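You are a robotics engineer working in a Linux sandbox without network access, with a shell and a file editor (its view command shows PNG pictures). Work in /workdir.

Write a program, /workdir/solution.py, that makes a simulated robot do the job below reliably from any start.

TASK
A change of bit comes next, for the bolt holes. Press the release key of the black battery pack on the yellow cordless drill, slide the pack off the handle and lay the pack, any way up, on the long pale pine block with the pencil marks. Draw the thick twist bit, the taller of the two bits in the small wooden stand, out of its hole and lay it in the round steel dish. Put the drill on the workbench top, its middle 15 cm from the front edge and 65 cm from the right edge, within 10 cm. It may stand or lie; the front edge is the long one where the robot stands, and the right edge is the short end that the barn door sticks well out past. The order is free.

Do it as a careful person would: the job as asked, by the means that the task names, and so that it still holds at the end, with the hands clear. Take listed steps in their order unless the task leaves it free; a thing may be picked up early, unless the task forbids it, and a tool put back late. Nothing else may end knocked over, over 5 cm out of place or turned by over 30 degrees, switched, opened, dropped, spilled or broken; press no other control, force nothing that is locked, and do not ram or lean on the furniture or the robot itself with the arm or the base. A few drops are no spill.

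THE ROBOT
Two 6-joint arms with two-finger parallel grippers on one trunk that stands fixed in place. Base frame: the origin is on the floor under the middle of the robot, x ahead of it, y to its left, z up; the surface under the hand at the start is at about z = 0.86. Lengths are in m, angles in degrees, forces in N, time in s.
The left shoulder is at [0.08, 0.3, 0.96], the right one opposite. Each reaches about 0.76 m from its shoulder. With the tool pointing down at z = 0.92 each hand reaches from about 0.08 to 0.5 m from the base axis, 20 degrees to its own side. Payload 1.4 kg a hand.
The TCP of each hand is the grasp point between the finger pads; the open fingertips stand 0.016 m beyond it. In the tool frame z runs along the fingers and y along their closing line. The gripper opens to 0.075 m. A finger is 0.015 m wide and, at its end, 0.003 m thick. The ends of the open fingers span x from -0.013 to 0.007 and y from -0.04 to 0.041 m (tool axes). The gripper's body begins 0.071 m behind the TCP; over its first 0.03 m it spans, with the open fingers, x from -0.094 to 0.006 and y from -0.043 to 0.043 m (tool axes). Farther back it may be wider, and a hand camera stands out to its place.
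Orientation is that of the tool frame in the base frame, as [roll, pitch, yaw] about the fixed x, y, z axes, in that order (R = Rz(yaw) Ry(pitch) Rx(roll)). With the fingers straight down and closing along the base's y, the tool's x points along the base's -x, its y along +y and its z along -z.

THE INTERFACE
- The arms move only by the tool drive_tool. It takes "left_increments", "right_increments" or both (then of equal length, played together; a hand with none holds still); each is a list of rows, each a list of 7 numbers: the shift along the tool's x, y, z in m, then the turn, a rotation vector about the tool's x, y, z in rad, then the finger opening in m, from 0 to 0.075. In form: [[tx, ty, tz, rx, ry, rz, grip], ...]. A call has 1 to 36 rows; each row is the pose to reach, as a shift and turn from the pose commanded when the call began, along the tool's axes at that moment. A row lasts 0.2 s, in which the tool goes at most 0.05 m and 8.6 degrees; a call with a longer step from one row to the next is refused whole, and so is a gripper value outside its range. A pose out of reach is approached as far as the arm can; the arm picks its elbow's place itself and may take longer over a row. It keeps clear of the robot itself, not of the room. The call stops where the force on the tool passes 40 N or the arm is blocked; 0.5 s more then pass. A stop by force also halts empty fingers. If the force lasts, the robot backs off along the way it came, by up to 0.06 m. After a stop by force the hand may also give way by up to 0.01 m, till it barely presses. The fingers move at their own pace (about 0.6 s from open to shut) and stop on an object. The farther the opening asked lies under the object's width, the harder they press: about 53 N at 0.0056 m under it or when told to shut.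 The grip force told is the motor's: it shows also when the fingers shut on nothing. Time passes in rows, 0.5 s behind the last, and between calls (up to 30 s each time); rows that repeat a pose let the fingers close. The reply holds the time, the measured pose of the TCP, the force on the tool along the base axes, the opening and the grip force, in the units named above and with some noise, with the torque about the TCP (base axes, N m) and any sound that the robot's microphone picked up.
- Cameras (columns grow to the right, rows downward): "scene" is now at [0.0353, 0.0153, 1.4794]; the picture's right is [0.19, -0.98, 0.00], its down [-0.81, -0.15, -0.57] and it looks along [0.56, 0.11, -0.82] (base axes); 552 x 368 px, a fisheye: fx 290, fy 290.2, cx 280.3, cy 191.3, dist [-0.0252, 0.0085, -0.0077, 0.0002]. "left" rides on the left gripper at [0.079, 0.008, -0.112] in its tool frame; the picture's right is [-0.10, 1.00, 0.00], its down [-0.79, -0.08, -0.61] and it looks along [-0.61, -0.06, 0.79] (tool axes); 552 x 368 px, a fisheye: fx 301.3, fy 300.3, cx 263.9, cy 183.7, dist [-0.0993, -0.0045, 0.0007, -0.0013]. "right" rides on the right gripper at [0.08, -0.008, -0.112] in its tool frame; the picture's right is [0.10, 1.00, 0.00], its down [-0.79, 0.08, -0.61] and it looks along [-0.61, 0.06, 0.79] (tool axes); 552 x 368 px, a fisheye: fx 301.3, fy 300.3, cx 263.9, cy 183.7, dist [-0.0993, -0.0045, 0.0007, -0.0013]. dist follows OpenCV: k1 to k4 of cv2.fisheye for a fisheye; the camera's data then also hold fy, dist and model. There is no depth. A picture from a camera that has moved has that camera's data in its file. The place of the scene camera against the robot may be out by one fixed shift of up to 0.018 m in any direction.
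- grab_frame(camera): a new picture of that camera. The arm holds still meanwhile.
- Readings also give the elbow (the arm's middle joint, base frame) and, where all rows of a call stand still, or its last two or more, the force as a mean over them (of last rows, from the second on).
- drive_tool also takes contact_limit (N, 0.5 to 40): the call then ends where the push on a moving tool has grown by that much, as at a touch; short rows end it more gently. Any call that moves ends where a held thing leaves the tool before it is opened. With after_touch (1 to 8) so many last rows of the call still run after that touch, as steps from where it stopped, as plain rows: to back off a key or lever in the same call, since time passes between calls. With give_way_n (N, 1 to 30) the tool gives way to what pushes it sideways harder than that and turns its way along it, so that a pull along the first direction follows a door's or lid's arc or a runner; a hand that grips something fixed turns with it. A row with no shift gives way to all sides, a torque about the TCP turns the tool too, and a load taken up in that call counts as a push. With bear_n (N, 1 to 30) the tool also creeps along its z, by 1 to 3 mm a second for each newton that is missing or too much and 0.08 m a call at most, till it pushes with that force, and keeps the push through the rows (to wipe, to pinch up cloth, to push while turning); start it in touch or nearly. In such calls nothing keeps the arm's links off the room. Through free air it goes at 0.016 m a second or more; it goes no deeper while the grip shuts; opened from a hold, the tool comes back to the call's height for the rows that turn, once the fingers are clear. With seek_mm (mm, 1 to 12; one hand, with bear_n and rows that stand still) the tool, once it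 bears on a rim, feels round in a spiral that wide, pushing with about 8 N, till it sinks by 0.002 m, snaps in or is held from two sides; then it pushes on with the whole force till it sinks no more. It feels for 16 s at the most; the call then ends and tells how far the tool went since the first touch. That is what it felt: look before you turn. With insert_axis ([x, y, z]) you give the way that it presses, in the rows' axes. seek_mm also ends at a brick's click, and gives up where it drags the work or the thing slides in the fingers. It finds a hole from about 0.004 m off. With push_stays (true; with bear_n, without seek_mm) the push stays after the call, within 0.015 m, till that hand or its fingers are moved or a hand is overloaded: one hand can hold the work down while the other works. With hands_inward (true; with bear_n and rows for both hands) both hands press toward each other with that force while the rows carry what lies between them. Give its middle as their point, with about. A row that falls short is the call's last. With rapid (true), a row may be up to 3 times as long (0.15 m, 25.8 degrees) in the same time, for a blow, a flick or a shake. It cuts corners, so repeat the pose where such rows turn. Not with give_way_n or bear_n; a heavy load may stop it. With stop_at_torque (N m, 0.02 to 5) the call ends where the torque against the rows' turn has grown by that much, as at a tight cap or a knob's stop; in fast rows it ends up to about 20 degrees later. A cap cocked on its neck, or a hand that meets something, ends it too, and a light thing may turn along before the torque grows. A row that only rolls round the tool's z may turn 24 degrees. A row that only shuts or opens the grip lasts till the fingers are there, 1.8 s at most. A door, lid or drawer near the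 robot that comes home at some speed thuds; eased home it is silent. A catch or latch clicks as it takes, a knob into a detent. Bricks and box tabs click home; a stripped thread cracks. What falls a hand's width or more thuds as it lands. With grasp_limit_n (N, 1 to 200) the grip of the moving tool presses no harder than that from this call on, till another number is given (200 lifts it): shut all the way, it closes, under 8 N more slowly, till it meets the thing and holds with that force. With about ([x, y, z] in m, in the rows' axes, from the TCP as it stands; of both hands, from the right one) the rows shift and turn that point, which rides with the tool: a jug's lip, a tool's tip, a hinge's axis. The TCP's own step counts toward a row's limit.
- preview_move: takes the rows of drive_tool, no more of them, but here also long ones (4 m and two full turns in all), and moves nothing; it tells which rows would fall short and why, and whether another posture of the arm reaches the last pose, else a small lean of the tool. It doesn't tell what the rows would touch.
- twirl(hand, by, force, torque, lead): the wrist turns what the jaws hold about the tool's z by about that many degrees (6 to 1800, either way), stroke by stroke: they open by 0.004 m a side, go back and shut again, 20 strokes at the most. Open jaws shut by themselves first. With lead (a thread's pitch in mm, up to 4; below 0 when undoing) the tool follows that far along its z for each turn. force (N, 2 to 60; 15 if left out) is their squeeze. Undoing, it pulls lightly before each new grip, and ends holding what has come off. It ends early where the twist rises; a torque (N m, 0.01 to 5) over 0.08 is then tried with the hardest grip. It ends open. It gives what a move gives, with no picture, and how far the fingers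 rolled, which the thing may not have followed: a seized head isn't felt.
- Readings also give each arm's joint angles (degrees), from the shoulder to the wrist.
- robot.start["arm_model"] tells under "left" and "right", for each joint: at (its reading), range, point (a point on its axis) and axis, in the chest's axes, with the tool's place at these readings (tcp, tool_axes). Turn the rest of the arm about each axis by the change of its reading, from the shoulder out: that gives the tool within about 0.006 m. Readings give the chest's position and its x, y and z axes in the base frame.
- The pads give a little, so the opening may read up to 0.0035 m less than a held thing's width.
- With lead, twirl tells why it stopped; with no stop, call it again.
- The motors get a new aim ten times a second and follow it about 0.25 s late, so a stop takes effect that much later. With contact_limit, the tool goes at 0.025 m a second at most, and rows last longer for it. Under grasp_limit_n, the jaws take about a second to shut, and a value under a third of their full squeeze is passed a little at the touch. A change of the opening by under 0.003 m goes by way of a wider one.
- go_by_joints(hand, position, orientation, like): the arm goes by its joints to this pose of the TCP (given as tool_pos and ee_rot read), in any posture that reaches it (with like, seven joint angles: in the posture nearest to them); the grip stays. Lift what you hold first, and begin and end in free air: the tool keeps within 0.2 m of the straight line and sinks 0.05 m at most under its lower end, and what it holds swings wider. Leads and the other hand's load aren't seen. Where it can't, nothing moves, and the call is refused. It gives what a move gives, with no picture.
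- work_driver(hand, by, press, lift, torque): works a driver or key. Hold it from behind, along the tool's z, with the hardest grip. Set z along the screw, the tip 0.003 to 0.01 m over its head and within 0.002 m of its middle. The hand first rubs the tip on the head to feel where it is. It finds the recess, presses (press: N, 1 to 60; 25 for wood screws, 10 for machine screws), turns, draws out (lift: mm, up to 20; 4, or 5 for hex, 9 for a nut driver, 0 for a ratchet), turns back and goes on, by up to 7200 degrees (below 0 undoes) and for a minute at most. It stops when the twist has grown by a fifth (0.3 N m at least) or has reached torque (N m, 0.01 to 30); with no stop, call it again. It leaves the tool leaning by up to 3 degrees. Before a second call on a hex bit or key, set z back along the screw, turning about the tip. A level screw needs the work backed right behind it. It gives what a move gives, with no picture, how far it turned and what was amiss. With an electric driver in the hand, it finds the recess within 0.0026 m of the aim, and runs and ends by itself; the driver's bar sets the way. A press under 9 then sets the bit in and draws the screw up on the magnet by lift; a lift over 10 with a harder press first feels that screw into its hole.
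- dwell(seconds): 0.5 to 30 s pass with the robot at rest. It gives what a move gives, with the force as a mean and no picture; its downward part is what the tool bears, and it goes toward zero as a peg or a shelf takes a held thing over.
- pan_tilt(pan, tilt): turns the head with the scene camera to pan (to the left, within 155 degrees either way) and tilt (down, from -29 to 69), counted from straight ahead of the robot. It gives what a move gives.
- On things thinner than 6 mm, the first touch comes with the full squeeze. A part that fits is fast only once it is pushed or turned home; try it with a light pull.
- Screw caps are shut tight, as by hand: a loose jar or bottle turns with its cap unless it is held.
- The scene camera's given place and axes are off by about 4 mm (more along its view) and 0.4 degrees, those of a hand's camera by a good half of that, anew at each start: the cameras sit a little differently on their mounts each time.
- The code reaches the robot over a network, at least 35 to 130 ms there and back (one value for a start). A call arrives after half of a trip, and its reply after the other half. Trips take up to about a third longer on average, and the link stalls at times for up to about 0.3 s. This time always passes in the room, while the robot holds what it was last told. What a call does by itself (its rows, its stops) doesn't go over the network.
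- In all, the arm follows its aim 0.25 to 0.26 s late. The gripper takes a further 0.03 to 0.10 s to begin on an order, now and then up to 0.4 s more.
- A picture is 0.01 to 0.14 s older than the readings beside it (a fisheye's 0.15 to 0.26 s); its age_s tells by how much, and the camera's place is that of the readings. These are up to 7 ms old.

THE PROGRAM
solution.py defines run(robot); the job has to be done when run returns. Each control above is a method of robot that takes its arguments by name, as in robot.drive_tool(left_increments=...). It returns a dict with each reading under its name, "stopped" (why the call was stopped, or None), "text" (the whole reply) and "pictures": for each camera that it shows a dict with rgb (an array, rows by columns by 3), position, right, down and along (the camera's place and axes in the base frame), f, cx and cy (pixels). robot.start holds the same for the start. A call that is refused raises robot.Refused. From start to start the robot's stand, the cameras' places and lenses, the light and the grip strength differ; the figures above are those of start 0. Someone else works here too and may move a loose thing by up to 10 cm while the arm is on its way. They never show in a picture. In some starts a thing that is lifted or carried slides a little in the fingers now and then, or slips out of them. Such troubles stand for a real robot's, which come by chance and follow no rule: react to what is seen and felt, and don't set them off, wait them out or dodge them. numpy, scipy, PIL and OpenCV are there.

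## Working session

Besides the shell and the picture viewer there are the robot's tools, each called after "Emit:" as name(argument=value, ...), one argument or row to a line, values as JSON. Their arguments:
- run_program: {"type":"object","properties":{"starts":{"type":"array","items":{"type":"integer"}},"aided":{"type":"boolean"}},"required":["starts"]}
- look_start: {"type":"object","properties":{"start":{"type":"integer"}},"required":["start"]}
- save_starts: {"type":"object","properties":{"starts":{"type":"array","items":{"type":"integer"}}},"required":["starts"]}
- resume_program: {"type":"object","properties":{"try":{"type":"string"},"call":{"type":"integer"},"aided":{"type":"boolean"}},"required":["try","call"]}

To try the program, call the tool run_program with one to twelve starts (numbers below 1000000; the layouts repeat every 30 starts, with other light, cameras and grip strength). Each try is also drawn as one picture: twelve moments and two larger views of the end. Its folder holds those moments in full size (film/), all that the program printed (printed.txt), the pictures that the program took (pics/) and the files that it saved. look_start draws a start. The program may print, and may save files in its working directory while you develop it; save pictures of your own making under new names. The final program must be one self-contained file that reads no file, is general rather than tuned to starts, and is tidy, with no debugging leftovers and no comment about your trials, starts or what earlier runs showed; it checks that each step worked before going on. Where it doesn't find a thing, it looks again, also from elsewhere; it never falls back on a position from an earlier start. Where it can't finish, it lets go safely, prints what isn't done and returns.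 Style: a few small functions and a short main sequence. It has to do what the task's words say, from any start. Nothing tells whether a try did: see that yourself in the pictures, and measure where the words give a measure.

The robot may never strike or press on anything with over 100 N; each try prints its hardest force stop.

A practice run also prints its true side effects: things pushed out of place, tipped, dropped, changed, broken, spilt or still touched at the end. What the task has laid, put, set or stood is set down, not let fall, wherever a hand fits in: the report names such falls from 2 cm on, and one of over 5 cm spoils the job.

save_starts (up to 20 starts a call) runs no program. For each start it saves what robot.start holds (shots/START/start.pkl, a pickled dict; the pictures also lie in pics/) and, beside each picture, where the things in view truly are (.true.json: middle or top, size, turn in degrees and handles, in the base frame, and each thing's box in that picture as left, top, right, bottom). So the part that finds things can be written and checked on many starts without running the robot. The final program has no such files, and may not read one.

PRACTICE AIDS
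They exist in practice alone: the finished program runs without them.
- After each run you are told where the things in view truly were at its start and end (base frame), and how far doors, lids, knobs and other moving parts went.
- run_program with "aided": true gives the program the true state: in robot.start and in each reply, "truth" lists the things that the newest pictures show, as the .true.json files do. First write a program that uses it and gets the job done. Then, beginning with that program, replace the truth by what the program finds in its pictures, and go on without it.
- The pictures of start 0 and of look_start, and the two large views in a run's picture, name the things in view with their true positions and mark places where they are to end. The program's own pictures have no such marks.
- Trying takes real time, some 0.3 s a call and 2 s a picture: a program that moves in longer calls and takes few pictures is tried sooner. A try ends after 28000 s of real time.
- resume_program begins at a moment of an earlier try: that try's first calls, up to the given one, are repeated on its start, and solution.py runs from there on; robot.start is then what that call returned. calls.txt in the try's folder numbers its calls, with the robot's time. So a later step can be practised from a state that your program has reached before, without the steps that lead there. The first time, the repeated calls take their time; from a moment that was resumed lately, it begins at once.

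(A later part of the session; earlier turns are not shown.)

```bash
cd /workdir; cat src/d_arm.py
```

```text
# ---------------------------------------------------------------- one arm

DOWN = turn(Y, 180)                                  # the fingers straight down, the camera toward the robot
WIDE, EMPTY = 0.075, 0.002                           # openings of the fingers
NO_FORCE = np.zeros(3)
STIFFNESS = np.array([80, 80, 80, 30, 10, 10])       # of the joints, N m per radian
MOST_TRIM = np.array([0.02, 0.025, 0.025, 0.05, 0.04, 0.04])


def lean_of(vector, heading):
    return np.arctan2(vector @ heading, vector[2])


class Linkage:
    """The geometry of one arm."""

    def __init__(self, model, chest):
        points = np.array(model["point"]) + chest
        tool = shift(np.array(model["tcp"]) + chest)
        tool[:3, :3] = np.array(model["tool_axes"]).T
        wrist = points[6] + tool[:3, 2] * ((points[5] - points[6]) @ tool[:3, 2])
        self.foot = np.r_[points[0, :2], points[1, 2]]
        self.lengths = norm(np.diff([self.foot, points[1], points[3], points[4], wrist], axis=0), axis=1)
        self.wrist = place(inv(tool), wrist)
        self.limits = np.radians(model["range"])[[0, 1, 3, 4, 5, 6]]
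        self.limits[1:4] += (self.joints(tool)[1:4] - np.radians(model["at"])[[1, 3, 4]])[:, None]
        self.limits[4] -= np.pi / 2
        self.limits[2, 0] = np.radians(8)

    def joints(self, pose):
        offset, upper, fore, last = self.lengths
        wrist, along = place(pose, self.wrist), pose[:3, 2]
        heading = unit((wrist - self.foot) * [1, 1, 0])
        side = np.array([-heading[1], heading[0], 0])
        link = unit(along - side * (along @ side))
        span = wrist - last * link - self.foot - offset * heading
        stretch = (span @ span - upper ** 2 - fore ** 2) / (2 * upper * fore)
        elbow = np.arccos(np.clip(stretch, -1, 1)) - max(0, stretch - 1)
        shoulder = lean_of(span, heading) - np.arctan2(fore * np.sin(elbow), upper + fore * np.cos(elbow))
        pitch = (lean_of(link, heading) - shoulder - elbow + np.pi) % (2 * np.pi) - np.pi
        across = np.cross(link, side)
        return np.array([np.arctan2(heading[1], heading[0]), shoulder, elbow, pitch,
                         np.arcsin(np.clip(along @ side, -1, 1)), np.arctan2(across @ pose[:3, 1], -across @ pose[:3, 0])])

    def frames(self, joints):
        """The tool's pose, and a point and the axis of each joint."""
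        frame, points, axes = shift(self.foot), [], []
        reaches = self.lengths[:, None] * [X, Z, Z, Z]
        for angle, axis, reach in zip(joints, (Z, Y, Y, Y, -X, Z), (*reaches, 0 * Z, -self.wrist)):
            points.append(frame[:3, 3])
            axes.append(frame[:3, :3] @ axis)
            frame = frame @ spin(axis * angle) @ shift(reach)
        return frame, np.array(points), np.array(axes)

    def levers(self, joints):
        """Each joint's torque for a unit force at the tool, along x, y and z."""
        pose, points, axes = self.frames(joints)
        return np.cross(axes, pose[:3, 3] - points)

    def margin(self, joints):
        """Degrees to the nearest end of a joint's range, or mm to the arm's full stretch if that is less."""
        stretch = 1000 * self.lengths[1:3].sum() * (1 - np.cos(joints[2] / 2))
        return min(stretch, np.degrees(np.minimum(joints - self.limits[:, 0], self.limits[:, 1] - joints).min()))


class Arm:
    """Moves one hand to true poses, pushing or bearing with a given force."""

    def __init__(self, robot, side):
        self.robot, self.side, self.reply, self.partner = robot, side, robot.start, None
        self.linkage = Linkage(robot.start["arm_model"][side], np.array(robot.start["chest position"]))
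        outward = np.sign(self.linkage.foot[1])
        self.parking = shift([0.2, 0.5 * outward, BENCH_Z + 0.2]) @ turn(Z, 50 * outward) @ turn(Y, -30) @ DOWN
        self.command = self.goal = self.read_pose()
        self.error = np.zeros(6)          # the nudge from the pose as read to the true one
        self.trim = np.zeros(6)           # joint angles added to the aim, against friction and sag
        self.force = np.zeros(3)
        self.grip = self.gape = WIDE      # the opening asked for now, and the one for coming and going
        self.held, self.hold = None, None    # the thing in the hand, and its pose in the tool frame

    def read_pose(self):
        pose = shift(self.reply[self.side + "_tool_pos"])
        pose[:3, :3] = Rotation.from_euler("xyz", self.reply[self.side + "_ee_rot"], degrees=True).as_matrix()
        return pose

    @property
    def pose(self):
        return nudge(self.read_pose(), self.error)

    @property
    def opening(self):
        return self.reply[self.side + "_opening"]

    @property
    def bulk(self):
        return self.balls(self.pose, self.opening)

    def set_error(self, error):
        self.goal, self.error = nudge(nudge(self.goal, -self.error), error), error

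    def joints(self, pose):
        return self.linkage.joints(nudge(pose, -self.error))

    def aim(self, pose, force):
        """The joint angles to ask for, so that the hand comes to the pose while it exerts the force."""
        joints = self.joints(pose)
        return joints + self.linkage.levers(joints) @ force / STIFFNESS if any(force) else joints

    def margin(self, pose, force=np.zeros(3)):
        return min(self.linkage.margin(self.joints(pose)), self.linkage.margin(self.aim(pose, force)))

    def give(self, direction):
        """How far the hand yields along the direction, in m per N."""
        return ((self.linkage.levers(self.joints(self.goal)) @ direction) ** 2 / STIFFNESS).sum()

    def balls(self, pose, opening):
        """Balls that fill the hand and the arm."""
        hand = hand_balls(opening)
        _, points, axes = self.linkage.frames(self.joints(pose))
        links = np.vstack([np.linspace(points[1], points[2], 5, endpoint=False), np.linspace(points[2], points[3], 6)])
        motor = np.r_[points[4] + 0.055 * axes[4], 0.038]
        return np.vstack([np.c_[place(pose, hand[:, :3]), hand[:, 3]], motor, np.c_[links, [0.045] * len(links)]])

    def by_joints(self, poses):
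        """The way through the poses on which each joint turns evenly."""
        stops = [self.joints(pose) for pose in poses]
        legs = [np.linspace(a, b, int(np.ceil(np.abs((b - a) * [1, 1, 1, 0.5, 0.5, 0.5]).max() / 0.06)), endpoint=False)
                for a, b in zip(stops, stops[1:])]
        return [nudge(self.linkage.frames(joints)[0], self.error) for joints in np.vstack(legs)] + [poses[-1]]

    def drive(self, commands, pace):
        """Sends the commanded poses, with steps of pace m or less between them."""
        path = [self.command]
        for command in commands:
            start, step = path[-1], step_between(path[-1], command)
            count = int(max(norm(step[:3]) / pace, norm(step[3:]) / min(0.14, 4 * pace))) + 1
            path += [nudge(start, step * k / count) for k in range(1, count + 1)]
        path.append(path[-1])
        for first in range(1, len(path), 36):
            part, back = path[first:first + 36], inv(self.command)
            rows = [[*map(float, step_between(np.eye(4), back @ pose)), float(self.grip)] for pose in part]
            self.reply = self.robot.drive_tool(**{self.side + "_increments": rows})
            self.command = part[-1]
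            self.check_move()

    def check_move(self):
        if self.reply["stopped"]:
            for arm in (self, self.partner):
                arm.restart(self.reply)
            raise Trouble(self.reply["stopped"])
        if "out of reach" in self.reply["text"]:
            self.restart(self.reply)
            raise Trouble(f"a pose was out of the {self.side} hand's reach")
        if self.held is not None and self.opening < EMPTY:
            raise Trouble(f"the {self.side} hand lost the {self.held.name}")

    def restart(self, reply):
        """Goes on from the measured pose, as the robot does after a stop."""
        self.reply, self.trim, self.force = reply, np.zeros(6), NO_FORCE
        self.command, self.goal = self.read_pose(), self.pose

    def follow(self, poses, force=None, pace=0.04):
        """Goes through the poses, while the force changes evenly to the new one."""
        forces = np.linspace(self.force, self.force if force is None else force, len(poses) + 1)[1:]
        low, high = self.linkage.limits.T
        aims = [np.clip(self.aim(pose, push) + self.trim, low + 0.02, high - 0.02) for pose, push in zip(poses, forces)]
        self.goal, self.force = poses[-1], forces[-1]
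        self.drive([self.linkage.frames(joints)[0] for joints in aims], pace)

    def line(self, pose, force=None, pace=0.015):
        self.follow(straight(self.goal, pose, 0.9 * pace), force, pace)

    def settle(self, tolerance=0.002):
        """Takes out what friction and sag have left between the hand and its goal."""
        for _ in range(3):
            miss = step_between(self.pose, self.goal)
            if norm(miss[:3]) < tolerance and norm(miss[3:]) < 15 * tolerance:
                return
            self.trim = np.clip(self.trim + 0.8 * (self.joints(self.goal) - self.joints(self.pose)), -MOST_TRIM, MOST_TRIM)
            self.line(self.goal)
        if distance(self.pose, self.goal) > 0.015:
            raise Trouble(f"the {self.side} hand did not get to its goal")

    def strain(self, direction, lead):
        """Aims lead m farther along the direction; what the hand cannot follow becomes force."""
        self.line(self.goal, self.force + direction * lead / self.give(direction), pace=0.006)
        gone = (self.pose - self.goal)[:3, 3] @ direction
        self.force = self.force - direction * gone / self.give(direction)
        self.goal = shift(direction * gone) @ self.goal

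    def relax(self):
        """Takes the tension out of the arm, so that it does not spring when the fingers open."""
        self.trim = np.zeros(6)
        for _ in range(3):
            before = self.pose
            self.follow([before], np.zeros(3), pace=0.012)
            if distance(before, self.pose) < 0.002:
                return

        self.grip = opening
        self.drive([self.command], 0.01)

    def rest(self):
        self.reply = self.robot.dwell(seconds=0.5)


def straight(start, end, spacing):
    step = step_between(start, end)
    count = int(max(norm(step[:3]), 0.25 * norm(step[3:])) / spacing) + 1
    return [nudge(start, step * k / count) for k in range(1, count + 1)]
```

```bash
cd /workdir; cat src/e_shop.py
```

```text
# ---------------------------------------------------------------- the workplace

CLUTTER_HEIGHT = 0.02


class Shop:
    """Both arms and what is known about the things on the bench."""

    def __init__(self, robot):
        self.robot = robot
        self.left, self.right = self.arms = Arm(robot, "left"), Arm(robot, "right")
        self.left.partner, self.right.partner = self.right, self.left
        self.first_view = self.last_view = None
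        self.bench = Thing("bench", BENCH, range(-20, 21, 2))
        self.block = Thing("pine block", BLOCK, range(0, 180, 10))
        self.drill = Thing("drill", DRILL, range(0, 360, 12), [turn(X, -1), turn(X, -90), turn(Y, 90), turn(Y, -90)])
        self.dish = Thing("dish", DISH)
        self.stand = Thing("bit stand", STAND, range(0, 360, 12))
        leans = [turn(axis, angle) for axis in (X, Y) for angle in range(-75, 91, 15)]
        self.pack = Part("pack", PACK, range(0, 180, 12), leans, self.drill, SEATED_PACK, self.block, BLOCK_HEIGHT)
        leans = [turn(X, 90 + angle) for angle in (0, 10, -10, 20, -20, 35, -35, 55, -55)]
        self.bit = Part("thick bit", BIT, range(0, 180, 5), leans, self.stand, SEATED_BIT, self.dish, 0.028)
        self.things = (self.block, self.drill, self.dish, self.stand, self.pack, self.bit)

    def standing(self):
        """The things whose place is known and that no hand holds."""
        return [thing for thing in self.things if thing.pose is not None and all(arm.held is not thing for arm in self.arms)]

    def gaps(self, balls, crowd=None):
        """How far each ball is from the bench, the things, and the balls of the crowd."""
        centres = balls[..., :3]
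        gaps = [thing.gap(centres) for thing in self.standing()] + [centres[..., 2] - BENCH_Z]
        if crowd is not None:
            gaps.append((norm(centres[..., None, :] - crowd[:, :3], axis=-1) - crowd[:, 3]).min(-1) - 0.01)
        return np.min(gaps, axis=0) - balls[..., 3]

    def merit(self, arm, poses, opening, force=NO_FORCE, crowd=None):
        """How good a run of poses is for the arm, in mm of room; -inf if it is out of reach."""
        margin = np.inf
        for pose in poses:
            margin = min(margin, arm.margin(pose, force))
            if margin < 3:
                return -np.inf
        balls = np.array([arm.balls(pose, opening) for pose in poses])
        wanted = np.where(balls[0, :, 3] < 0.01, 0.005, 0.025)
        return 0.5 * min(margin, 25) - 1000 * norm(np.maximum(wanted - self.gaps(balls, crowd).min(0), 0), 3)

    def travel(self, arm, pose, pace=0.04):
        """Takes the hand to the pose by the joints, over or round whatever is in the way."""
        crowd = arm.partner.bulk
        load = np.zeros((0, 3)) if arm.held is None else arm.held.corners(arm.hold)

        def gates(end):
            poses = [shift(up * Z) @ backed(end, back) for up in (0, 0.07, 0.16) for back in (0, 0.08)]
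            return [end] + [gate for gate in poses[1:] if arm.margin(gate, arm.force) > 3]

        def cost(route):
            balls = np.array([np.vstack([arm.balls(p, arm.opening), np.c_[place(p, load), 0 * load[:, 0]]]) for p in route])
            gaps = np.minimum(self.gaps(balls, crowd), balls[..., 2] - balls[..., 3] - BENCH_Z - CLUTTER_HEIGHT)
            wanted = [np.minimum(0.06, gaps[k] + 0.2 * norm((balls - balls[k])[..., :3], axis=2)) for k in (0, -1)]
            return len(route) + 1000 * np.maximum(np.minimum(*wanted) - gaps, 0).max()

        routes = [arm.by_joints([arm.goal, first, last, pose]) for first in gates(arm.goal) for last in gates(pose)]
        cheapest = (np.inf, None)
        for route in sorted(routes, key=len):
            if len(route) < cheapest[0]:
                cheapest = min(cheapest, (cost(route), route), key=score_of)
        arm.follow(cheapest[1], pace=pace)

    def is_parked(self, arm):
        return distance(arm.goal, arm.parking) < 0.05

    def park(self, arm):
        """Takes the hand out of the scene camera's way."""
        if not self.is_parked(arm):
            arm.trim = np.zeros(6)
            self.travel(arm, arm.parking)
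            arm.set_error(0.5 * arm.error)

    def scene_view(self):
        view = View(self.robot.grab_frame(camera="scene")["pictures"]["scene"])
        for arm in self.arms:
            view.hide_balls(arm.bulk)
            if arm.held is not None:
                view.hide(arm.held.corners(arm.pose @ arm.hold))
        return view

    def hand_view(self, arm, play=HAND_PLAY):
        arm.rest()
        view = View(self.robot.grab_frame(camera=arm.side)["pictures"][arm.side], play)
        view.camera = arm.pose @ inv(arm.read_pose()) @ view.camera
        for corners in hand_hulls(arm.opening):
            view.hide(place(arm.pose, corners))
        if arm.held is not None:
            view.hide(arm.held.corners(arm.pose @ arm.hold))
        view.hide_balls(arm.partner.bulk)
        return view

    def bench_spots(self, spacing=0.01):
        return place(self.bench.pose, grid((0.005, 0.48), (0.005, 1.2), 0, spacing))

    def spots_for(self, thing, room=0.005):
        """The spots of the bench that the other things leave free."""
        spots = self.bench_spots()
        for other in self.standing():
            if other is not thing:
                spots = spots[other.gap(spots + 0.02 * Z) > room]
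        return spots

    def survey(self):
        """Finds everything anew with the scene camera, turning the head for another look if something is missing."""
        for arm in self.arms:
            self.park(arm)
        for pan, tilt in ((0, 48), (14, 56), (-14, 42)):
            self.robot.pan_tilt(pan=pan, tilt=tilt)
            self.robot.dwell(seconds=0.5)
            self.last_view = view = self.scene_view()
            self.first_view = self.first_view or view
            self.pack.pose = self.bit.pose = None
            if self.bench.pose is not None or find(view, self.bench, grid((0.45, 0.85), (0, 0.7), BENCH_Z - 0.06, 0.015)):
                found = [find(view, thing, self.spots_for(thing)) for thing in (self.block, self.drill, self.dish, self.stand)]
                if all(found + [self.is_seated(part) or self.find_loose(part) for part in (self.pack, self.bit)]):
                    return

    def is_seated(self, part):
        view, pose = self.last_view, part.host.pose
        if part.handled:
            note("seat", part.host, view, view.camera, pose is not None and view.likeness(part.showing, pose, view.camera))  # dev
            part.set_seated(not part.laid and pose is not None and view.likeness(part.showing, pose, view.camera) > 0.36)
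        return part.seated

    def find_loose(self, part):
        """Looks for a part where it was laid, and failing that in every way that it may lie or lean."""
        view = View(self.last_view.picture, earlier=self.first_view)
        for thing in {self.drill, self.pack, self.dish} & set(self.standing()) - {part.home}:
            for solid in thing.solids:
                view.hide(place(thing.pose, solid.corners))
        low = self.bench_spots(0.007)
        high = low[np.any([thing.is_under(low) for thing in self.standing()], axis=0)] + part.level * Z
        found = [(0.55, None)]
        for rest, spots in itertools.product(sorted(part.rests, key=slant), (high, low)):
            if len(spots) and max(found, key=score_of)[0] < (0.75 if part.laid else np.inf):
                likeness, pose = search(view, part, rest, spots, part.yaws)
                if pose is not None:
                    found.append((likeness - self.oddness(part, pose), pose))
        part.pose = max(found, key=score_of)[1]
        note("find", part, view, view.camera, *sorted(map(score_of, found))[:-4:-1])  # dev
        return part.pose is not None

    def oddness(self, part, pose):
        """How unlikely it is that the part rests like this: inside something, or raised with nothing to bear it."""
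        corners = part.corners(pose)
        if self.dish.pose is not None and self.dish.is_under(pose[:3, 3]):
            return 0.1 * slant(pose) + 3 * abs(pose[2, 3] - BENCH_Z - 0.03)
        points = np.linspace(corners, corners[::-1], 9)
        gap = min((thing.gap(points).min() for thing in self.standing()), default=1)
        raised = slant(pose) > 0.05 or corners[:, 2].min() > BENCH_Z + 0.01
        return 10 * max(-0.005 - gap, 0) + raised * (0.05 + 10 * max(gap - 0.008, 0))

    def sight(self, arm, thing, play=HAND_PLAY):
        """Learns from the hand's camera where the hand is against the thing; False if the thing is not there."""
        view = self.hand_view(arm, play)
        things = [thing] + [other for other in self.standing() if other is not thing]
        step, camera, poses = align(view, arm.pose, [(each, each.pose, ON_BENCH) for each in things],
                                    np.geomspace(6, 1.3, 10), rough_nudge(view, arm.pose, things))
        if isinstance(thing, Part):
            view.camera = camera
            poses[0] = refit(view, self.last_view, thing, LOOSE_PLAY)
        note("sight", thing, view, camera, view.support(thing, poses[0], camera), step, pose=poses[0])  # dev
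        if view.support(thing, poses[0], camera) < NO_EVIDENCE + 0.01:
            return False
        thing.pose = poses[0]
        arm.set_error(step_between(arm.read_pose(), nudge(arm.pose, step)))
        return True
```

```bash
cd /workdir; cat src/f_task.py src/z_dev.py; cat dev/mk.sh
```

```text
# ---------------------------------------------------------------- taking and laying down

STANDOFF = 0.11


def best(options, what):
    """The option with the highest merit (its first entry), without the merit."""
    merit, *option = max(options, key=score_of, default=[-np.inf])
    print("best", what, round(merit, 1))  # dev
    if merit < -60:
        raise Trouble(f"there is no safe way to {what}")
    return option


def need(*things):
    for thing in things:
        if thing.pose is None:
            raise Trouble(f"the {thing.name} was not found")


def grasp_options(shop, arm, thing, grasps, opening, force=NO_FORCE, crowd=None):
    """(merit, arm, grasp) for each grasp (a tool pose in the thing's frame) that is in reach, the best first."""
    runs = [[backed(thing.pose @ grasp, by) for by in (0, 0.04, STANDOFF)] for grasp in grasps]
    options = [(shop.merit(arm, poses, opening, force, crowd), arm, grasp) for poses, grasp in zip(runs, grasps)]
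    return sorted((option for option in options if np.isfinite(option[0])), key=score_of, reverse=True)


def take(shop, arm, thing, grasp, opening, widths):
    """Closes in on the grasp, looking twice on the way, and grips; the grip must come out within widths."""
    print("take", thing.name, arm.side, grasp.round(2)[:3].tolist())  # dev
    moved = Trouble(f"the {thing.name} is not where it was")
    arm.grip = arm.gape = opening
    shop.travel(arm, backed(thing.pose @ grasp, STANDOFF))
    if track(shop.scene_view(), thing) or not shop.sight(arm, thing):
        raise moved
    arm.line(backed(thing.pose @ grasp, 0.05))
    arm.settle(0.003)
    if not shop.sight(arm, thing, 0.4 * HAND_PLAY):
        raise moved
    arm.line(backed(thing.pose @ grasp, 0.045))
    arm.line(thing.pose @ grasp, pace=0.008)
    arm.settle(0.003)
    shop.hand_view(arm)  # dev
    arm.set_grip(0)
    if not widths[0] < arm.opening < widths[1]:
        raise Trouble(f"the {arm.side} hand missed its grip on the {thing.name}")
    arm.relax()


def handiest(shop, arm, places):
    """Of these poses for the held thing, the one to which the hand can bring it best."""
    options = []
    for pose in places:
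        end = pose @ inv(arm.hold)
        merit = shop.merit(arm, [end, shift(0.06 * Z) @ end], arm.gape, arm.force)
        if np.isfinite(merit):
            turning = norm(step_between(arm.goal, end)[3:])
            options.append((merit - 20 * end[2, 2] - (2 + 3 * norm(arm.force)) * turning, pose))
    return best(options, f"lay the {arm.held.name} down")[0]


def put_down(shop, arm, spot):
    """Lays the held thing on a level spot, and lets the spot take its weight before the fingers open."""
    thing = arm.held
    sides = [turn(X, angle) for angle in (0, 90, 180, 270)] + [turn(Y, 90), turn(Y, -90)]
    places = [thing.resting(turn(Z, yaw) @ side, spot) for yaw in range(0, 360, 15) for side in sides]
    end = handiest(shop, arm, [pose for pose in places if np.ptp(thing.corners(pose)[:, 2]) < 0.12]) @ inv(arm.hold)
    shop.travel(arm, shift(0.02 * Z) @ end, 0.015)
    arm.settle(0.005)
    arm.line(end, NO_FORCE, pace=0.005)
    release(arm)


def release(arm):
    """Opens the fingers without a jerk and draws the hand back."""
    arm.relax()
    if arm.held is not None:
        arm.held.pose, arm.held.laid, arm.held = arm.pose @ arm.hold, True, None
    arm.set_grip(arm.gape)
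    arm.line(backed(arm.goal, 0.07), pace=0.01)


# ---------------------------------------------------------------- the bit

BIT_OPENING = 0.034
BIT_WIDTHS = (0.005, 0.012)


def draw_bit(shop):
    """Draws the thick bit straight up out of the stand; gives the arm that holds it."""
    stand, bit = shop.stand, shop.bit
    need(stand)
    grasps = [BIT_SEAT @ shift(0.01 * Z) @ turn(Z, yaw) @ turn(Y, -70) @ DOWN for yaw in range(0, 360, 10)]
    arm, grasp = best(grasp_options(shop, shop.right, stand, grasps, BIT_OPENING), "take the bit")
    take(shop, arm, stand, grasp, BIT_OPENING, BIT_WIDTHS)
    bit.handled, hold = True, inv(arm.pose) @ stand.pose @ BIT_SEAT
    arm.line(shift(0.065 * Z) @ arm.goal, pace=0.005)
    bit.set_seated(False)
    arm.held, arm.hold = bit, hold
    shop.hand_view(arm)  # dev
    return arm


def pick_up_bit(shop):
    """Picks the bit up from the bench with the fingertips; gives the arm that holds it."""
    bit = shop.bit
    need(bit)
    over = [turn(X, -90) @ turn(Z, yaw) @ turn(Y, lean) @ DOWN for yaw in (-90, 90) for lean in range(-30, 31, 10)]
    arm, grasp = best(grasp_options(shop, shop.right, bit, [backed(pose, 0.01) for pose in over], BIT_OPENING), "take the bit")
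    take(shop, arm, bit, grasp, BIT_OPENING, BIT_WIDTHS)
    arm.held, arm.hold = bit, inv(arm.pose) @ bit.pose
    arm.line(shift(0.06 * Z) @ arm.goal, pace=0.008)
    return arm


def move_bit(shop):
    dish = shop.dish
    need(dish)
    arm = draw_bit(shop) if shop.bit.seated else pick_up_bit(shop)
    lying = [shift(0.034 * Z) @ turn(Z, yaw) @ turn(X, 85) @ turn(Z, roll) for yaw in range(0, 360, 15) for roll in range(0, 360, 10)]
    for _ in range(3):
        inside = inv(dish.pose) @ handiest(shop, arm, [dish.pose @ pose for pose in lying])
        shop.travel(arm, backed(shift(0.02 * Z) @ dish.pose @ inside @ inv(arm.hold), 0.08))
        if shop.sight(arm, dish):
            arm.line(shift(0.04 * Z) @ dish.pose @ inside @ inv(arm.hold))
            arm.settle(0.003)
            if shop.sight(arm, dish, 0.4 * HAND_PLAY):
                arm.line(dish.pose @ inside @ inv(arm.hold), pace=0.006)
                arm.settle(0.003)
                shop.hand_view(arm)  # dev
                return release(arm)
        if not track(shop.hand_view(arm), dish):
            track(shop.scene_view(), dish)
    raise Trouble("the dish is not where it was")


# ---------------------------------------------------------------- the drill

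HANDLE_OPENING = 0.068
HANDLE_WIDTHS = (0.03, 0.058)


def handle_grasp(lean, swing):
    """A tool pose in the drill's frame, across the handle and clear of the trigger, with the camera toward the head."""
    return backed(shift([0, 0.023 + 0.0008 * swing, 0.038]) @ turn(Y, lean) @ turn(X, swing) @ DOWN @ turn(Z, -90), 0.004)


def key_grasp(lean, flip=0):
    """A tool pose in the pack's frame that pinches its free end, with one finger on the release key."""
    return backed(shift([0, 0.125, 0.11]) @ turn(Y, lean) @ DOWN @ turn(Z, flip), 0.008)


HANDLE_GRASPS = [handle_grasp(lean, swing) for lean in range(-180, 180, 5) for swing in (15, 20, 25)]
KEY_GRASPS = [key_grasp(lean, flip) for lean in range(-110, 111, 5) for flip in (0, 180)]


def drill_goal(shop):
    return place(shop.bench.pose, [0.15, 0.65, 0])


def drill_is_placed(shop):
    return shop.drill.pose is not None and norm((place(shop.drill.pose, DRILL_MIDDLE) - drill_goal(shop))[:2]) < 0.08


def drill_places(shop):
    """(merit, pose) of places for the drill near its goal, where both hands can work on it."""
    drill, places = shop.drill, []
    centred = shift(-place(drill.pose, DRILL_MIDDLE) * [1, 1, 0] - BENCH_Z * Z) @ drill.pose
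    offsets = grid((-0.06, 0.07), (-0.06, 0.07), 0, 0.02)
    for offset, yaw in itertools.product(offsets[norm(offsets, axis=1) < 0.065], range(-36, 37, 6)):
        pose = shift(drill_goal(shop) + offset) @ turn(Z, yaw) @ centred
        swept = np.vstack([drill.corners(on_way)[::5] for on_way in straight(drill.pose, pose, 0.05)])
        room = min((thing.gap(swept).min() for thing in shop.standing() if thing is not drill), default=1)
        reach = min(shop.right.margin(pose @ handle_grasp(-60, 20)), shop.left.margin(pose @ shift(0.1 * Z) @ key_grasp(-40)))
        places.append((0.5 * np.clip(reach, -20, 35) - 1000 * max(0.04 - room, 0) - 200 * norm(offset), pose))
    return places


def move_drill(shop):
    """Slides the drill to its goal, with the hand bearing as much of its weight as the outstretched arm can."""
    need(shop.drill)
    drill, relief, places = shop.drill, 7 * Z, drill_places(shop)
    grasps = [option for arm in shop.arms for option in grasp_options(shop, arm, drill, HANDLE_GRASPS, HANDLE_OPENING, relief)[:3]]
    arm, grasp, pose = best([(merit + worth + min(arm.margin(backed(pose @ grasp, 0.06)) - 12, 0), arm, grasp, pose)
                             for merit, arm, grasp in grasps for worth, pose in places], "move the drill")
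    print('place', (place(pose, DRILL_MIDDLE) - drill_goal(shop)).round(3), pose[:2, 0].round(2))  # dev
    take(shop, arm, drill, grasp, HANDLE_OPENING, HANDLE_WIDTHS)
    arm.held, arm.hold = drill, inv(arm.pose) @ drill.pose
    arm.line(arm.goal, relief)
    arm.line(pose @ inv(arm.hold), pace=0.008)
    release(arm)


# ---------------------------------------------------------------- the pack

SLIDE = 0.1
PACK_WEIGHT = 6.5 * Z
HARDEST_PULL = 25


def pull_pack(shop):
    """One hand pinches the key and slides the pack off, while the other holds the drill; gives the first."""
    drill, pack, puller, holder = shop.drill, shop.pack, shop.left, shop.right
    need(drill)
    rail, options = drill.pose[:3, 2], []
    for merit, _, key in grasp_options(shop, puller, drill, KEY_GRASPS, WIDE, 15 * rail):
        if puller.margin(shift(SLIDE * rail) @ drill.pose @ key, PACK_WEIGHT) > 15:
            crowd = puller.balls(drill.pose @ key, 0.05)
            options += [(merit + worth, key, handle) for worth, _, handle in
                        grasp_options(shop, holder, drill, HANDLE_GRASPS, HANDLE_OPENING, -10 * rail, crowd)]
    key, handle = best(options, "take off the pack")
    take(shop, puller, drill, key, WIDE, (0.044, 0.052))
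    take(shop, holder, drill, handle, HANDLE_OPENING, HANDLE_WIDTHS)
    holder.line(holder.goal, -rail * min(12, 0.07 / holder.give(rail)))
    puller.relax()
    pack.handled, start, hold = True, puller.goal, inv(puller.pose) @ drill.pose @ PACK_SEAT
    while distance(start, puller.goal) < 0.015:
        if norm(puller.force) > HARDEST_PULL:
            raise Trouble("the pack does not come loose")
        puller.strain(rail, 0.012)
    puller.line(shift(SLIDE * rail) @ start, PACK_WEIGHT, pace=0.008)
    pack.set_seated(False)
    puller.held, puller.hold = pack, hold
    shop.hand_view(puller)  # dev
    return puller


def pick_up_pack(shop):
    """Picks the pack up from the bench by its two broad faces; gives the arm that holds it."""
    pack = shop.pack
    need(pack)
    grasps = [backed(shift(PACK[0].middle) @ turn(Y, lean) @ DOWN @ turn(Z, flip), 0.02) for lean in range(0, 360, 10) for flip in (0, 180)]
    arm, grasp = best(grasp_options(shop, shop.left, pack, grasps, WIDE, PACK_WEIGHT), "take the pack")
    take(shop, arm, pack, grasp, WIDE, (0.035, 0.056))
    arm.held, arm.hold = pack, inv(arm.pose) @ pack.pose
    arm.line(shift(0.06 * Z) @ arm.goal, PACK_WEIGHT, pace=0.008)
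    return arm


def move_pack(shop):
    block = shop.block
    need(block)
    arm = pull_pack(shop) if shop.pack.seated else pick_up_pack(shop)
    for _ in range(3):
        top = place(block.pose, BLOCK_HEIGHT * Z)
        shop.travel(arm, shop.pack.resting(arm.goal @ arm.hold, top + 0.03 * Z) @ inv(arm.hold), 0.015)
        if not track(shop.scene_view(), block):
            shop.hand_view(arm)  # dev
            return put_down(shop, arm, top)
    raise Trouble("the pine block is not where it was")


# ---------------------------------------------------------------- the whole job

TRIES = 5


def is_home(part):
    """Whether the part was laid down by hand, and is seen in or on its home."""
    return part.laid and part.pose is not None and part.home.pose is not None and part.home.is_under(part.pose[:3, 3])


def open_jobs(shop):
    """Looks over the bench; gives (what is amiss, the step that mends it) for all that is left to do."""
    shop.survey()
    jobs = [(is_home(shop.bit), "the thick bit is not in the dish", move_bit),
            (drill_is_placed(shop), "the drill is not at its place", move_drill),
            (is_home(shop.pack), "the pack is not on the pine block", move_pack)]
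    return [job for done, *job in jobs if not done]


def let_go(shop, arm):
    """Frees the hand, laying what it still carries on the nearest free spot of the bench."""
    if arm.opening < EMPTY:
        arm.held = None
    if isinstance(arm.held, Part):
        spots = shop.spots_for(arm.held, 0.07)
        put_down(shop, arm, spots[norm(spots - arm.pose[:3, 3] + 0.05 * X, axis=1).argmin()])
    elif not shop.is_parked(arm):
        release(arm)


def attempt(shop, step, *arguments):
    try:
        step(shop, *arguments)
    except (Trouble, shop.robot.Refused) as why:
        print(f"Setback: {why}")


def run(robot):
    shop, tried = Shop(robot), []
    for arm in shop.arms:
        arm.line(shift(0.07 * Z) @ arm.goal, pace=0.03)
    jobs = open_jobs(shop)
    while steps := [step for _, step in jobs if tried.count(step) < TRIES]:
        tried.append(steps[0])
        attempt(shop, steps[0])
        for arm in shop.arms[::-1]:
            attempt(shop, let_go, arm)
        jobs = open_jobs(shop)
    print("Not done: " + "; ".join(amiss for amiss, _ in jobs) if jobs else "All done.")


# ======== development only
import time as _tm, pickle as _pk, traceback as _tb
_LOG=[]; _N=[0]; _STATE={}
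_SHORT={'cordless drill':'D','black battery pack':'P','3/8 inch twist bit':'B','steel parts dish':'dish','pine test block':'blk','bit stand':'st'}
def note(kind,thing,view,camera,*vals,pose=None):
    _N[0]+=1
    f=lambda v: (f'{v:.2f}' if np.ndim(v)==0 else str((np.array(v[:3])*1000).round().astype(int))+str(np.degrees(v[3:]).round(1)))
    pose=thing.pose if pose is None else pose
    for a in _STATE['shop'].arms:
        if a.held is thing: pose=a.pose@a.hold
    at='' if pose is None else f'{pose[:3,3].round(3)} {Rotation.from_matrix(pose[:3,:3]).as_rotvec(degrees=True).round()}'
    print(f'[{_N[0]}]',kind,thing.name,at,*map(f,vals))
    _LOG.append(dict(note=kind,n=_N[0],thing=thing.name,nsol=len(thing.solids),pose=pose,camera=camera,cam0=view.camera,hidden=view.hidden,vals=vals,arms={a.side:(a.pose,a.held and a.held.name,a.hold) for a in _STATE['shop'].arms},things={t.name:(t.pose,len(t.solids)) for t in _STATE['shop'].standing()}))
    im=np.ascontiguousarray((255*(view.picture['rgb'][...,::-1]/255.)**.6).astype(np.uint8))
    for t,p in [(thing,pose)]+[(t,t.pose) for t in _STATE['shop'].standing() if t is not thing]:
        if p is not None:
            for u in view.project(view.in_sight(t,p,camera)[0],camera): cv2.circle(im,(int(u[0]+.5),int(u[1]+.5)),0,(0,255,0) if t is thing else (255,255,0),-1)
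    if view.camera[2,3]<1.35: im=np.ascontiguousarray(im[::-1,::-1])
    cv2.putText(im,f'{_N[0]} {kind} {thing.name}',(3,14),0,.5,(0,255,255),1)
    cv2.imwrite(f'n{_N[0]:03d}.png',im)
class _Spy:
    def __init__(s,r): s._r=r; s.start=r.start; s.Refused=r.Refused; s._n=0; s._last={}
    def __getattr__(s,name):
        def call(**kw):
            if DEV.get('weak') and 'left_increments' in kw and _STATE['shop'].left.gape==WIDE: kw['grasp_limit_n']=DEV['weak']
            t0=_tm.time(); rep=getattr(s._r,name)(**kw); s._n+=1; _STATE[name]=_STATE.get(name,0)+_tm.time()-t0
            _LOG.append(dict(call=name,n=s._n,kw=kw,rep=rep))
            o=''
            if name=='drive_tool':
                side='left' if 'left_increments' in kw else 'right'
                a=getattr(_STATE['shop'],side); a.reply=rep; e=step_between(a.goal,a.pose)
                o=f" #{s._n} t{rep['t']:.0f} {side[0]} {a.pose[:3,3].round(3)} e{(e[:3]*1000).round().astype(int)}{np.degrees(e[3:]).round().astype(int)} f{a.force.round().astype(int)} F{np.round(rep[side+'_ft_force']).astype(int)} o{rep[side+'_opening']*1000:.1f}"
            for t in rep.get('truth') or []:
                k=_SHORT.get(t['name']); v=np.r_[np.array(t.get('centre',[0,0,0]))*1000,t.get('yaw',0),t.get('tilt',0)]
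                if k and (k not in s._last or np.abs(v-s._last[k]).max()>1.5): s._last[k]=v; o+=f' {k}{v.round().astype(int)}'
            extra=[l for l in rep['text'].split('\n') if not l.startswith(('t:','left_','right_','chest','head','left joints','right joints','taken'))]
            if extra or rep['stopped']: o+=f" !{rep['stopped'] or ''} {extra}"
            if o: print(' '.join(o.split()).replace('[ ','['))
            return rep
        return call
DEV={}
_follow=Arm.follow
def _dropping(self,poses,force=None,pace=0.04):
    k=self.held and self.held.name
    if k in DEV.get('drop',{}) and len(poses)>2:
        lo,hi=DEV['drop'].pop(k); u=np.random.default_rng(int(_tm.time())).uniform(lo,hi); print('DROP',k,round(u,2))
        _follow(self,poses[:max(1,int(u*len(poses)))],force,pace)
        h,self.held=self.held,None; self.set_grip(self.opening+0.006); self.set_grip(0); self.held=h
        raise Trouble('dev drop')
    _follow(self,poses,force,pace)
Arm.follow=_dropping
_run=run; _init=Shop.__init__
def _new(self,robot): _STATE['shop']=self; _init(self,robot)
Shop.__init__=_new
def run(robot):
    import builtins,sys
    out=open('trace.txt','w'); tail=[]
    def p(*a,**k):
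        builtins.print(*a,file=out,flush=True)
        if sys._getframe(1).f_code.co_name not in('call','note') and isinstance(a[0],str) and a[0][:1].isupper(): tail.append(' '.join(map(str,a)))
    globals()['print']=p
    t0=_tm.time()
    try: _run(_Spy(robot))
    except Exception: tail.append(_tb.format_exc()[-600:]); builtins.print(_tb.format_exc(),file=out,flush=True)
    p('times',round(_tm.time()-t0),round(_tm.process_time()),{k:round(v) for k,v in _STATE.items() if k!='shop'})
    _pk.dump([robot.start]+_LOG,open('log.pkl','wb')); builtins.print('\n'.join(tail[-12:]))
#!/bin/bash
# mk.sh ['DEV dict'] | final
cd /workdir
if [ "$1" = final ]; then python3 - <<'PY'
import glob,re
s='\n\n\n'.join(open(f).read().strip('\n') for f in sorted(glob.glob('src/[a-y]_*.py')))+'\n'
open('solution.py','w').write(''.join(l for l in s.splitlines(True) if not l.rstrip().endswith('# dev')))
PY
else (for f in src/[a-y]_*.py src/z_dev.py; do cat $f; echo; done; echo "DEV.update(${1:-dict()})") > solution.py; fi
python3 -c "import ast;ast.parse(open('solution.py').read())"
```

```bash
cd /workdir; cat dev/load.py dev/t20.py dev/tr.sh dev/nm.py dev/sights.py dev/scenes.py dev/t24.py; ls runs/017_start2 runs/016_start1
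```

```text
import glob,pickle,time,json,sys
for _f in sorted(glob.glob('/workdir/src/[a-y]_*.py')): exec(compile(open(_f).read(),_f,'exec'))
from mont import mont
def bright(rgb,s=1,g=.6):
    im=(255*(rgb[...,::-1]/255.)**g).astype(np.uint8)
    return cv2.resize(im,None,fx=s,fy=s,interpolation=cv2.INTER_CUBIC)
def over(im,v,th,pose,cam=None,s=1,col=(0,255,0)):
    cam=v.camera if cam is None else cam
    eye=place(inv(pose),cam[:3,3]); P,_,_=outline(th.solids,eye,.012*norm(eye-th.solids[0].middle)/s)
    for u in (v.project(place(pose,P),cam)+.5)*s-.5: cv2.circle(im,tuple(np.round(u).astype(int).tolist()),0,col,-1)
def seated(): return STAND+[Solid(place(BIT_SEAT,BIT[0].corners),'steel')]
OFF={}
for o,ss in [((0,0),[0,3,6,9,12,15,18]),((-.05,-.05),[1,4,7,10,13,16,19]),((0,-.05),[2,11,14,17,20,21,22,25,26,27]),((-.1,-.15),[5,8,23,24,28,29])]:
    for s in ss: OFF[s]=np.r_[o,0]
def truth(st):
    o=shift(OFF[st%30]); out={}
    for n,so,p in [('drill',DRILL+SEATED_PACK,shift([.72,.1238,.8585])@turn(X,-1.15)),('block',BLOCK,shift([.51,.39,.86])),('stand',seated(),shift([.58,-.11,.86])),('dish',DISH,shift([.535,-.259,.86])),('bench',BENCH,shift([.4,-.56,.86]))]:
        out[n]=Thing(n,so); out[n].pose=o@p
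    return out
def rdpose(rd,n):
    T=shift(rd[n+'_tool_pos']); T[:3,:3]=Rotation.from_euler('xyz',rd[n+'_ee_rot'],degrees=True).as_matrix(); return T
def handview(r):
    (n,c),=r['pictures'].items(); v=View(c); M=rdpose(r['read'],n)
    for h in hand_hulls(r['read'][n+'_opening']): v.hide(place(M,h))
    return n,v,M
from load import *
import load
OUT=[];IMS=[]
def note(kind,thing,view,cam,*vals,**k):
    if isinstance(thing,Part):
        tr=TR.get({'pack':'black battery pack','thick bit':'3/8 inch twist bit'}[thing.name])
        OUT.append(f"{thing.name[-4:]} "+'/'.join(f'{v*100:.0f}' for v in vals)+('' if thing.pose is None else f" d{((thing.pose[:3,3]-tr['centre'])*1000).round().astype(int)} tilt{np.degrees(np.arccos(abs(thing.pose[2,2]))):.0f}/{tr.get('tilt',0):.0f}"))
        u=view.project(np.array(tr['centre'])).astype(int); im=bright(view.picture['rgb'],3)
        if thing.pose is not None: over(im,view,thing,thing.pose,s=3)
        IMS.append(im[3*(u[1]-35):3*(u[1]+35),3*(u[0]-35):3*(u[0]+35)])
    elif kind=='seat': OUT.append(f'seat{vals[0]*100:.0f}')
load.note=note
for run in sys.argv[1:]:
    run,_,sel=run.partition(':')
    L=pickle.load(open(f'../runs/{run}/log.pkl','rb')); TR={}
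    class R:
        start=L[0]
        pan_tilt=dwell=staticmethod(lambda **k:None)
        n=0
        @staticmethod
        def grab_frame(**k):
            R.n+=1
            if R.n>1: raise KeyError
            return e['rep']
    s=Shop(R); pt=False; s.park=lambda a:None; k=-1
    for e in L[1:]:
        for t in (e.get('rep') or {}).get('truth') or []: TR[t['name']]=t
        if e.get('call')=='pan_tilt':
            pt=True
            for a in s.arms: a.reply=e['rep']
        if e.get('call')=='grab_frame' and pt:
            pt=False; t=time.time(); R.n=0; k+=1
            if k and sel and str(k) not in sel.split(','): continue
            s.bit.handled=k>0; s.pack.handled=abs(TR['black battery pack']['centre'][2]-.924)>.002
            s.bit.laid=norm(np.subtract(TR['3/8 inch twist bit']['centre'],TR['steel parts dish']['centre']))<.03; s.pack.laid=TR['black battery pack']['centre'][2]>.95
            try: s.survey()
            except KeyError: OUT.append('AGAIN')
            print(run,k,f'{time.time()-t:.0f}s',' '.join(' '.join(OUT).split()),[int(x) for x in(is_home(s.bit),drill_is_placed(s),is_home(s.pack))]); OUT.clear()
IMS+=[0*IMS[0]]*(-len(IMS)%8)
cv2.imwrite('../pics/m.png',np.vstack([np.hstack(IMS[k:k+8]) for k in range(0,len(IMS),8)]))
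#!/bin/bash
# tr.sh RUN START from-regex to-regex : part of a trace without find/track lines
awk -v a="$3" -v b="$4" '$0~a{f=1} f{print} f&&$0~b{exit}' /workdir/runs/$(printf %03d $1)_start$2/trace.txt | grep -v "find \|track " | sed 's/ f\[0 0 0\]//; s/  */ /g; s/\b0\.\([0-9]\)/.\1/g' | cut -c1-${W:-160}
import sys,glob,cv2
from mont import mont
run=glob.glob('/workdir/runs/%03d_start%s'%(int(sys.argv[1]),sys.argv[2]))[0]
fs=[]
for a in sys.argv[5:]:
    if a[0]=='p': fs+=sorted(glob.glob(f'{run}/pics/{int(a[1:]):03d}*.png'))
    elif a[0]=='f': fs+=sorted(glob.glob(f'{run}/film/{int(a[1:]):02d}*.png'))
    elif a[0]=='l': fs+=sorted(glob.glob(f'{run}/pics/*.png'))[-int(a[1:]):]
    else: fs.append(cv2.imread(f'{run}/n{int(a):03d}.png'))
import numpy as np
fs=[f if isinstance(f,str) else (255*(f/255.)**(1/.6)).astype(np.uint8) for f in fs]
mont(fs,'/workdir/pics/m.png',int(sys.argv[3]),float(sys.argv[4]))
from load import *
def shapes(name,n):
    return {'drill':DRILL+SEATED_PACK if n>len(DRILL) else DRILL,'pack':PACK,'pine block':BLOCK,'bit stand':STAND+SEATED_BIT if n>len(STAND) else STAND,'bit':BIT,'thick bit':BIT,'dish':DISH,'bench':BENCH}[name]
def sights(run,kind='sight'):
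    L=pickle.load(open(f'/workdir/runs/{run}/log.pkl','rb'))
    for e in L[1:]:
        if e.get('call')=='grab_frame': (side,pic),=e['rep']['pictures'].items()
        if e.get('note')==kind:
            v=View(pic); v.hidden=e['hidden']; v.camera=e['cam0']
            things=[]
            for n,(p,k) in e['things'].items():
                t=Thing(n,shapes(n,k)); t.pose=p; things.append(t)
            things.sort(key=lambda t:t.name!=e['thing'])
            yield dict(e,run=run,view=v,side=side,mount=e['arms'][side][0] if side!='scene' else v.camera,T=things)
from load import *
import load,os
load.note=lambda *a,**k:None
def surveys(first=True):
    seen=set()
    for run in sorted(glob.glob('/workdir/runs/0[1-9]*_start*')):
        st=int(run.split('start')[1])
        if int(os.path.basename(run)[:3])<14 or st in seen or not os.path.exists(run+'/log.pkl'): continue
        L=pickle.load(open(run+'/log.pkl','rb'))
        if L[0]['t']>1: continue
        seen.add(st)
        e=next(e for e in L[1:] if e.get('call')=='grab_frame')
        rep=next(e for e in L[1:] if e.get('call')=='pan_tilt')['rep']
        yield st,L[0],rep,e['rep']
def saved():
    for f in sorted(glob.glob('/workdir/shots/*/start.pkl'),key=lambda f:int(f.split('/')[-2])):
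        s=pickle.load(open(f,'rb')); yield int(f.split('/')[-2]),s,s,s
def shop_for(start,rep,pic):
    class R: pass
    R.start=start; R.grab_frame=staticmethod(lambda **k:pic)
    s=Shop(R)
    for a in s.arms: a.reply=rep
    return s,s.scene_view()
from scenes import *
allp=(list(surveys())+list(saved()))[int(sys.argv[1])::2]
for st,a,b,c in allp:
    s,v=shop_for(a,b,c); T=truth(st); t=time.time(); o=[]
    find(v,s.bench,grid((0.45, 0.85), (0, 0.7), BENCH_Z - 0.06, 0.015))
    if s.bench.pose is None: o.append('NOBENCH'); s.bench.pose=T['bench'].pose
    for th in s.things[:4]: find(v,th,s.free_spots())
    for n in ('bench','block','drill','dish','stand'):
        th=getattr(s,n)
        if th.pose is None: o.append(n+' -'); continue
        d=distance(th.pose,T[n].pose)*1000; yaw=np.degrees(step_between(T[n].pose,th.pose)[5]); yaw=0 if n=='dish' else (yaw+90)%180-90 if n=='block' else yaw
        o.append(f"{v.likeness(th,th.pose,v.camera)*100:.0f}"+(f" !{n}{d:.0f}/{yaw:.0f}" if d>32 or abs(yaw)>5 else ''))
    print(st,'S' if a is not b else '',round(time.time()-t),*o,end=' | ',flush=True)
runs/016_start1:
calls.txt
film
film.png
log.pkl
n001.png
n002.png
n003.png
n004.png
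n005.png
n006.png
n007.png
n008.png
n009.png
n010.png
n011.png
n012.png
n013.png
n014.png
n015.png
n016.png
n017.png
n018.png
n019.png
n020.png
n021.png
n022.png
n023.png
n024.png
n025.png
n026.png
n027.png
n028.png
n029.png
n030.png
n031.png
n032.png
n033.png
n034.png
n035.png
n036.png
n037.png
n038.png
n039.png
n040.png
n041.png
n042.png
n043.png
pics
printed.txt
solution.py
trace.txt

runs/017_start2:
calls.txt
film
film.png
log.pkl
n001.png
n002.png
n003.png
n004.png
n005.png
n006.png
n007.png
n008.png
n009.png
n010.png
n011.png
n012.png
n013.png
n014.png
n015.png
n016.png
n017.png
n018.png
n019.png
n020.png
n021.png
n022.png
n023.png
n024.png
n025.png
n026.png
n027.png
n028.png
n029.png
n030.png
n031.png
n032.png
n033.png
n034.png
n035.png
n036.png
n037.png
n038.png
n039.png
n040.png
n041.png
n042.png
n043.png
n044.png
n045.png
n046.png
n047.png
n048.png
n049.png
n050.png
n051.png
n052.png
n053.png
n054.png
n055.png
n056.png
n057.png
n058.png
n059.png
n060.png
n061.png
n062.png
n063.png
n064.png
n065.png
n066.png
n067.png
n068.png
n069.png
n070.png
n071.png
n072.png
n073.png
n074.png
n075.png
pics
printed.txt
solution.py
trace.txt
```

```bash
cd /workdir; diff <(sed -n '/^class Shop/,/^# ------.*taking/p' runs/017_start5/solution.py) src/e_shop.py
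```

```text
0a1,5
> # ---------------------------------------------------------------- the workplace
> 
> CLUTTER_HEIGHT = 0.02
> 
> 
8c13
<         on_sides = [turn(Y, 90), turn(Y, -90)]
---
>         self.first_view = self.last_view = None
11c16
<         self.drill = Thing("drill", DRILL, range(0, 360, 12), [turn(X, -1), turn(X, -90), *on_sides])
---
>         self.drill = Thing("drill", DRILL, range(0, 360, 12), [turn(X, -1), turn(X, -90), turn(Y, 90), turn(Y, -90)])
14,17c19,22
<         self.pack = Part("pack", PACK, range(0, 180, 12), [turn(X, 0), turn(X, -90), turn(Y, 90)],
<                          self.drill, PACK, self.block, grid((-0.13, 0.135), (-0.04, 0.045), BLOCK_HEIGHT))
<         self.bit = Part("thick bit", BIT, range(0, 180, 5), [turn(X, 90)],
<                         self.stand, SEATED_BIT, self.dish, grid((-0.015, 0.016), (-0.015, 0.016), 0.026, 0.005))
---
>         leans = [turn(axis, angle) for axis in (X, Y) for angle in range(-75, 91, 15)]
>         self.pack = Part("pack", PACK, range(0, 180, 12), leans, self.drill, SEATED_PACK, self.block, BLOCK_HEIGHT)
>         leans = [turn(X, 90 + angle) for angle in (0, 10, -10, 20, -20, 35, -35, 55, -55)]
>         self.bit = Part("thick bit", BIT, range(0, 180, 5), leans, self.stand, SEATED_BIT, self.dish, 0.028)
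93a99,101
>     def bench_spots(self, spacing=0.01):
>         return place(self.bench.pose, grid((0.005, 0.48), (0.005, 1.2), 0, spacing))
> 
96c104
<         spots = place(self.bench.pose, grid((0.01, 0.48), (0.01, 1.2), 0))
---
>         spots = self.bench_spots()
109c117,118
<             view = self.scene_view()
---
>             self.last_view = view = self.scene_view()
>             self.first_view = self.first_view or view
113c122
<                 if all(found + [self.find_part(view, part) for part in (self.pack, self.bit)]):
---
>                 if all(found + [self.is_seated(part) or self.find_loose(part) for part in (self.pack, self.bit)]):
116,118c125,126
<     def find_part(self, view, part):
<         """Looks for a part that a hand has had: in its seat, at its home, and then all over the bench."""
<         host, home = part.host, part.home
---
>     def is_seated(self, part):
>         view, pose = self.last_view, part.host.pose
120,124c128,158
<             if host.pose is not None:  # dev
<                 note("seat", host, view, view.camera, view.likeness(part.showing, host.pose, view.camera))  # dev
<             part.set_seated(host.pose is not None and bool(view.likeness(part.showing, host.pose, view.camera) > 0.36))
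<         return (part.seated or home.pose is not None and find(view, part, place(home.pose, part.spots))
<                 or find(view, part, self.spots_for(part)))
---
>             note("seat", part.host, view, view.camera, pose is not None and view.likeness(part.showing, pose, view.camera))  # dev
>             part.set_seated(not part.laid and pose is not None and view.likeness(part.showing, pose, view.camera) > 0.36)
>         return part.seated
> 
>     def find_loose(self, part):
>         """Looks for a part where it was laid, and failing that in every way that it may lie or lean."""
>         view = View(self.last_view.picture, earlier=self.first_view)
>         for thing in {self.drill, self.pack, self.dish} & set(self.standing()) - {part.home}:
>             for solid in thing.solids:
>                 view.hide(place(thing.pose, solid.corners))
>         low = self.bench_spots(0.007)
>         high = low[np.any([thing.is_under(low) for thing in self.standing()], axis=0)] + part.level * Z
>         found = [(0.55, None)]
>         for rest, spots in itertools.product(sorted(part.rests, key=slant), (high, low)):
>             if len(spots) and max(found, key=score_of)[0] < (0.75 if part.laid else np.inf):
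>                 likeness, pose = search(view, part, rest, spots, part.yaws)
>                 if pose is not None:
>                     found.append((likeness - self.oddness(part, pose), pose))
>         part.pose = max(found, key=score_of)[1]
>         note("find", part, view, view.camera, *sorted(map(score_of, found))[:-4:-1])  # dev
>         return part.pose is not None
> 
>     def oddness(self, part, pose):
>         """How unlikely it is that the part rests like this: inside something, or raised with nothing to bear it."""
>         corners = part.corners(pose)
>         if self.dish.pose is not None and self.dish.is_under(pose[:3, 3]):
>             return 0.1 * slant(pose) + 3 * abs(pose[2, 3] - BENCH_Z - 0.03)
>         points = np.linspace(corners, corners[::-1], 9)
>         gap = min((thing.gap(points).min() for thing in self.standing()), default=1)
>         raised = slant(pose) > 0.05 or corners[:, 2].min() > BENCH_Z + 0.01
>         return 10 * max(-0.005 - gap, 0) + raised * (0.05 + 10 * max(gap - 0.008, 0))
131a166,168
>         if isinstance(thing, Part):
>             view.camera = camera
>             poses[0] = refit(view, self.last_view, thing, LOOSE_PLAY)
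138,141d174
< 
< 
< 
< # ---------------------------------------------------------------- taking and laying down
```

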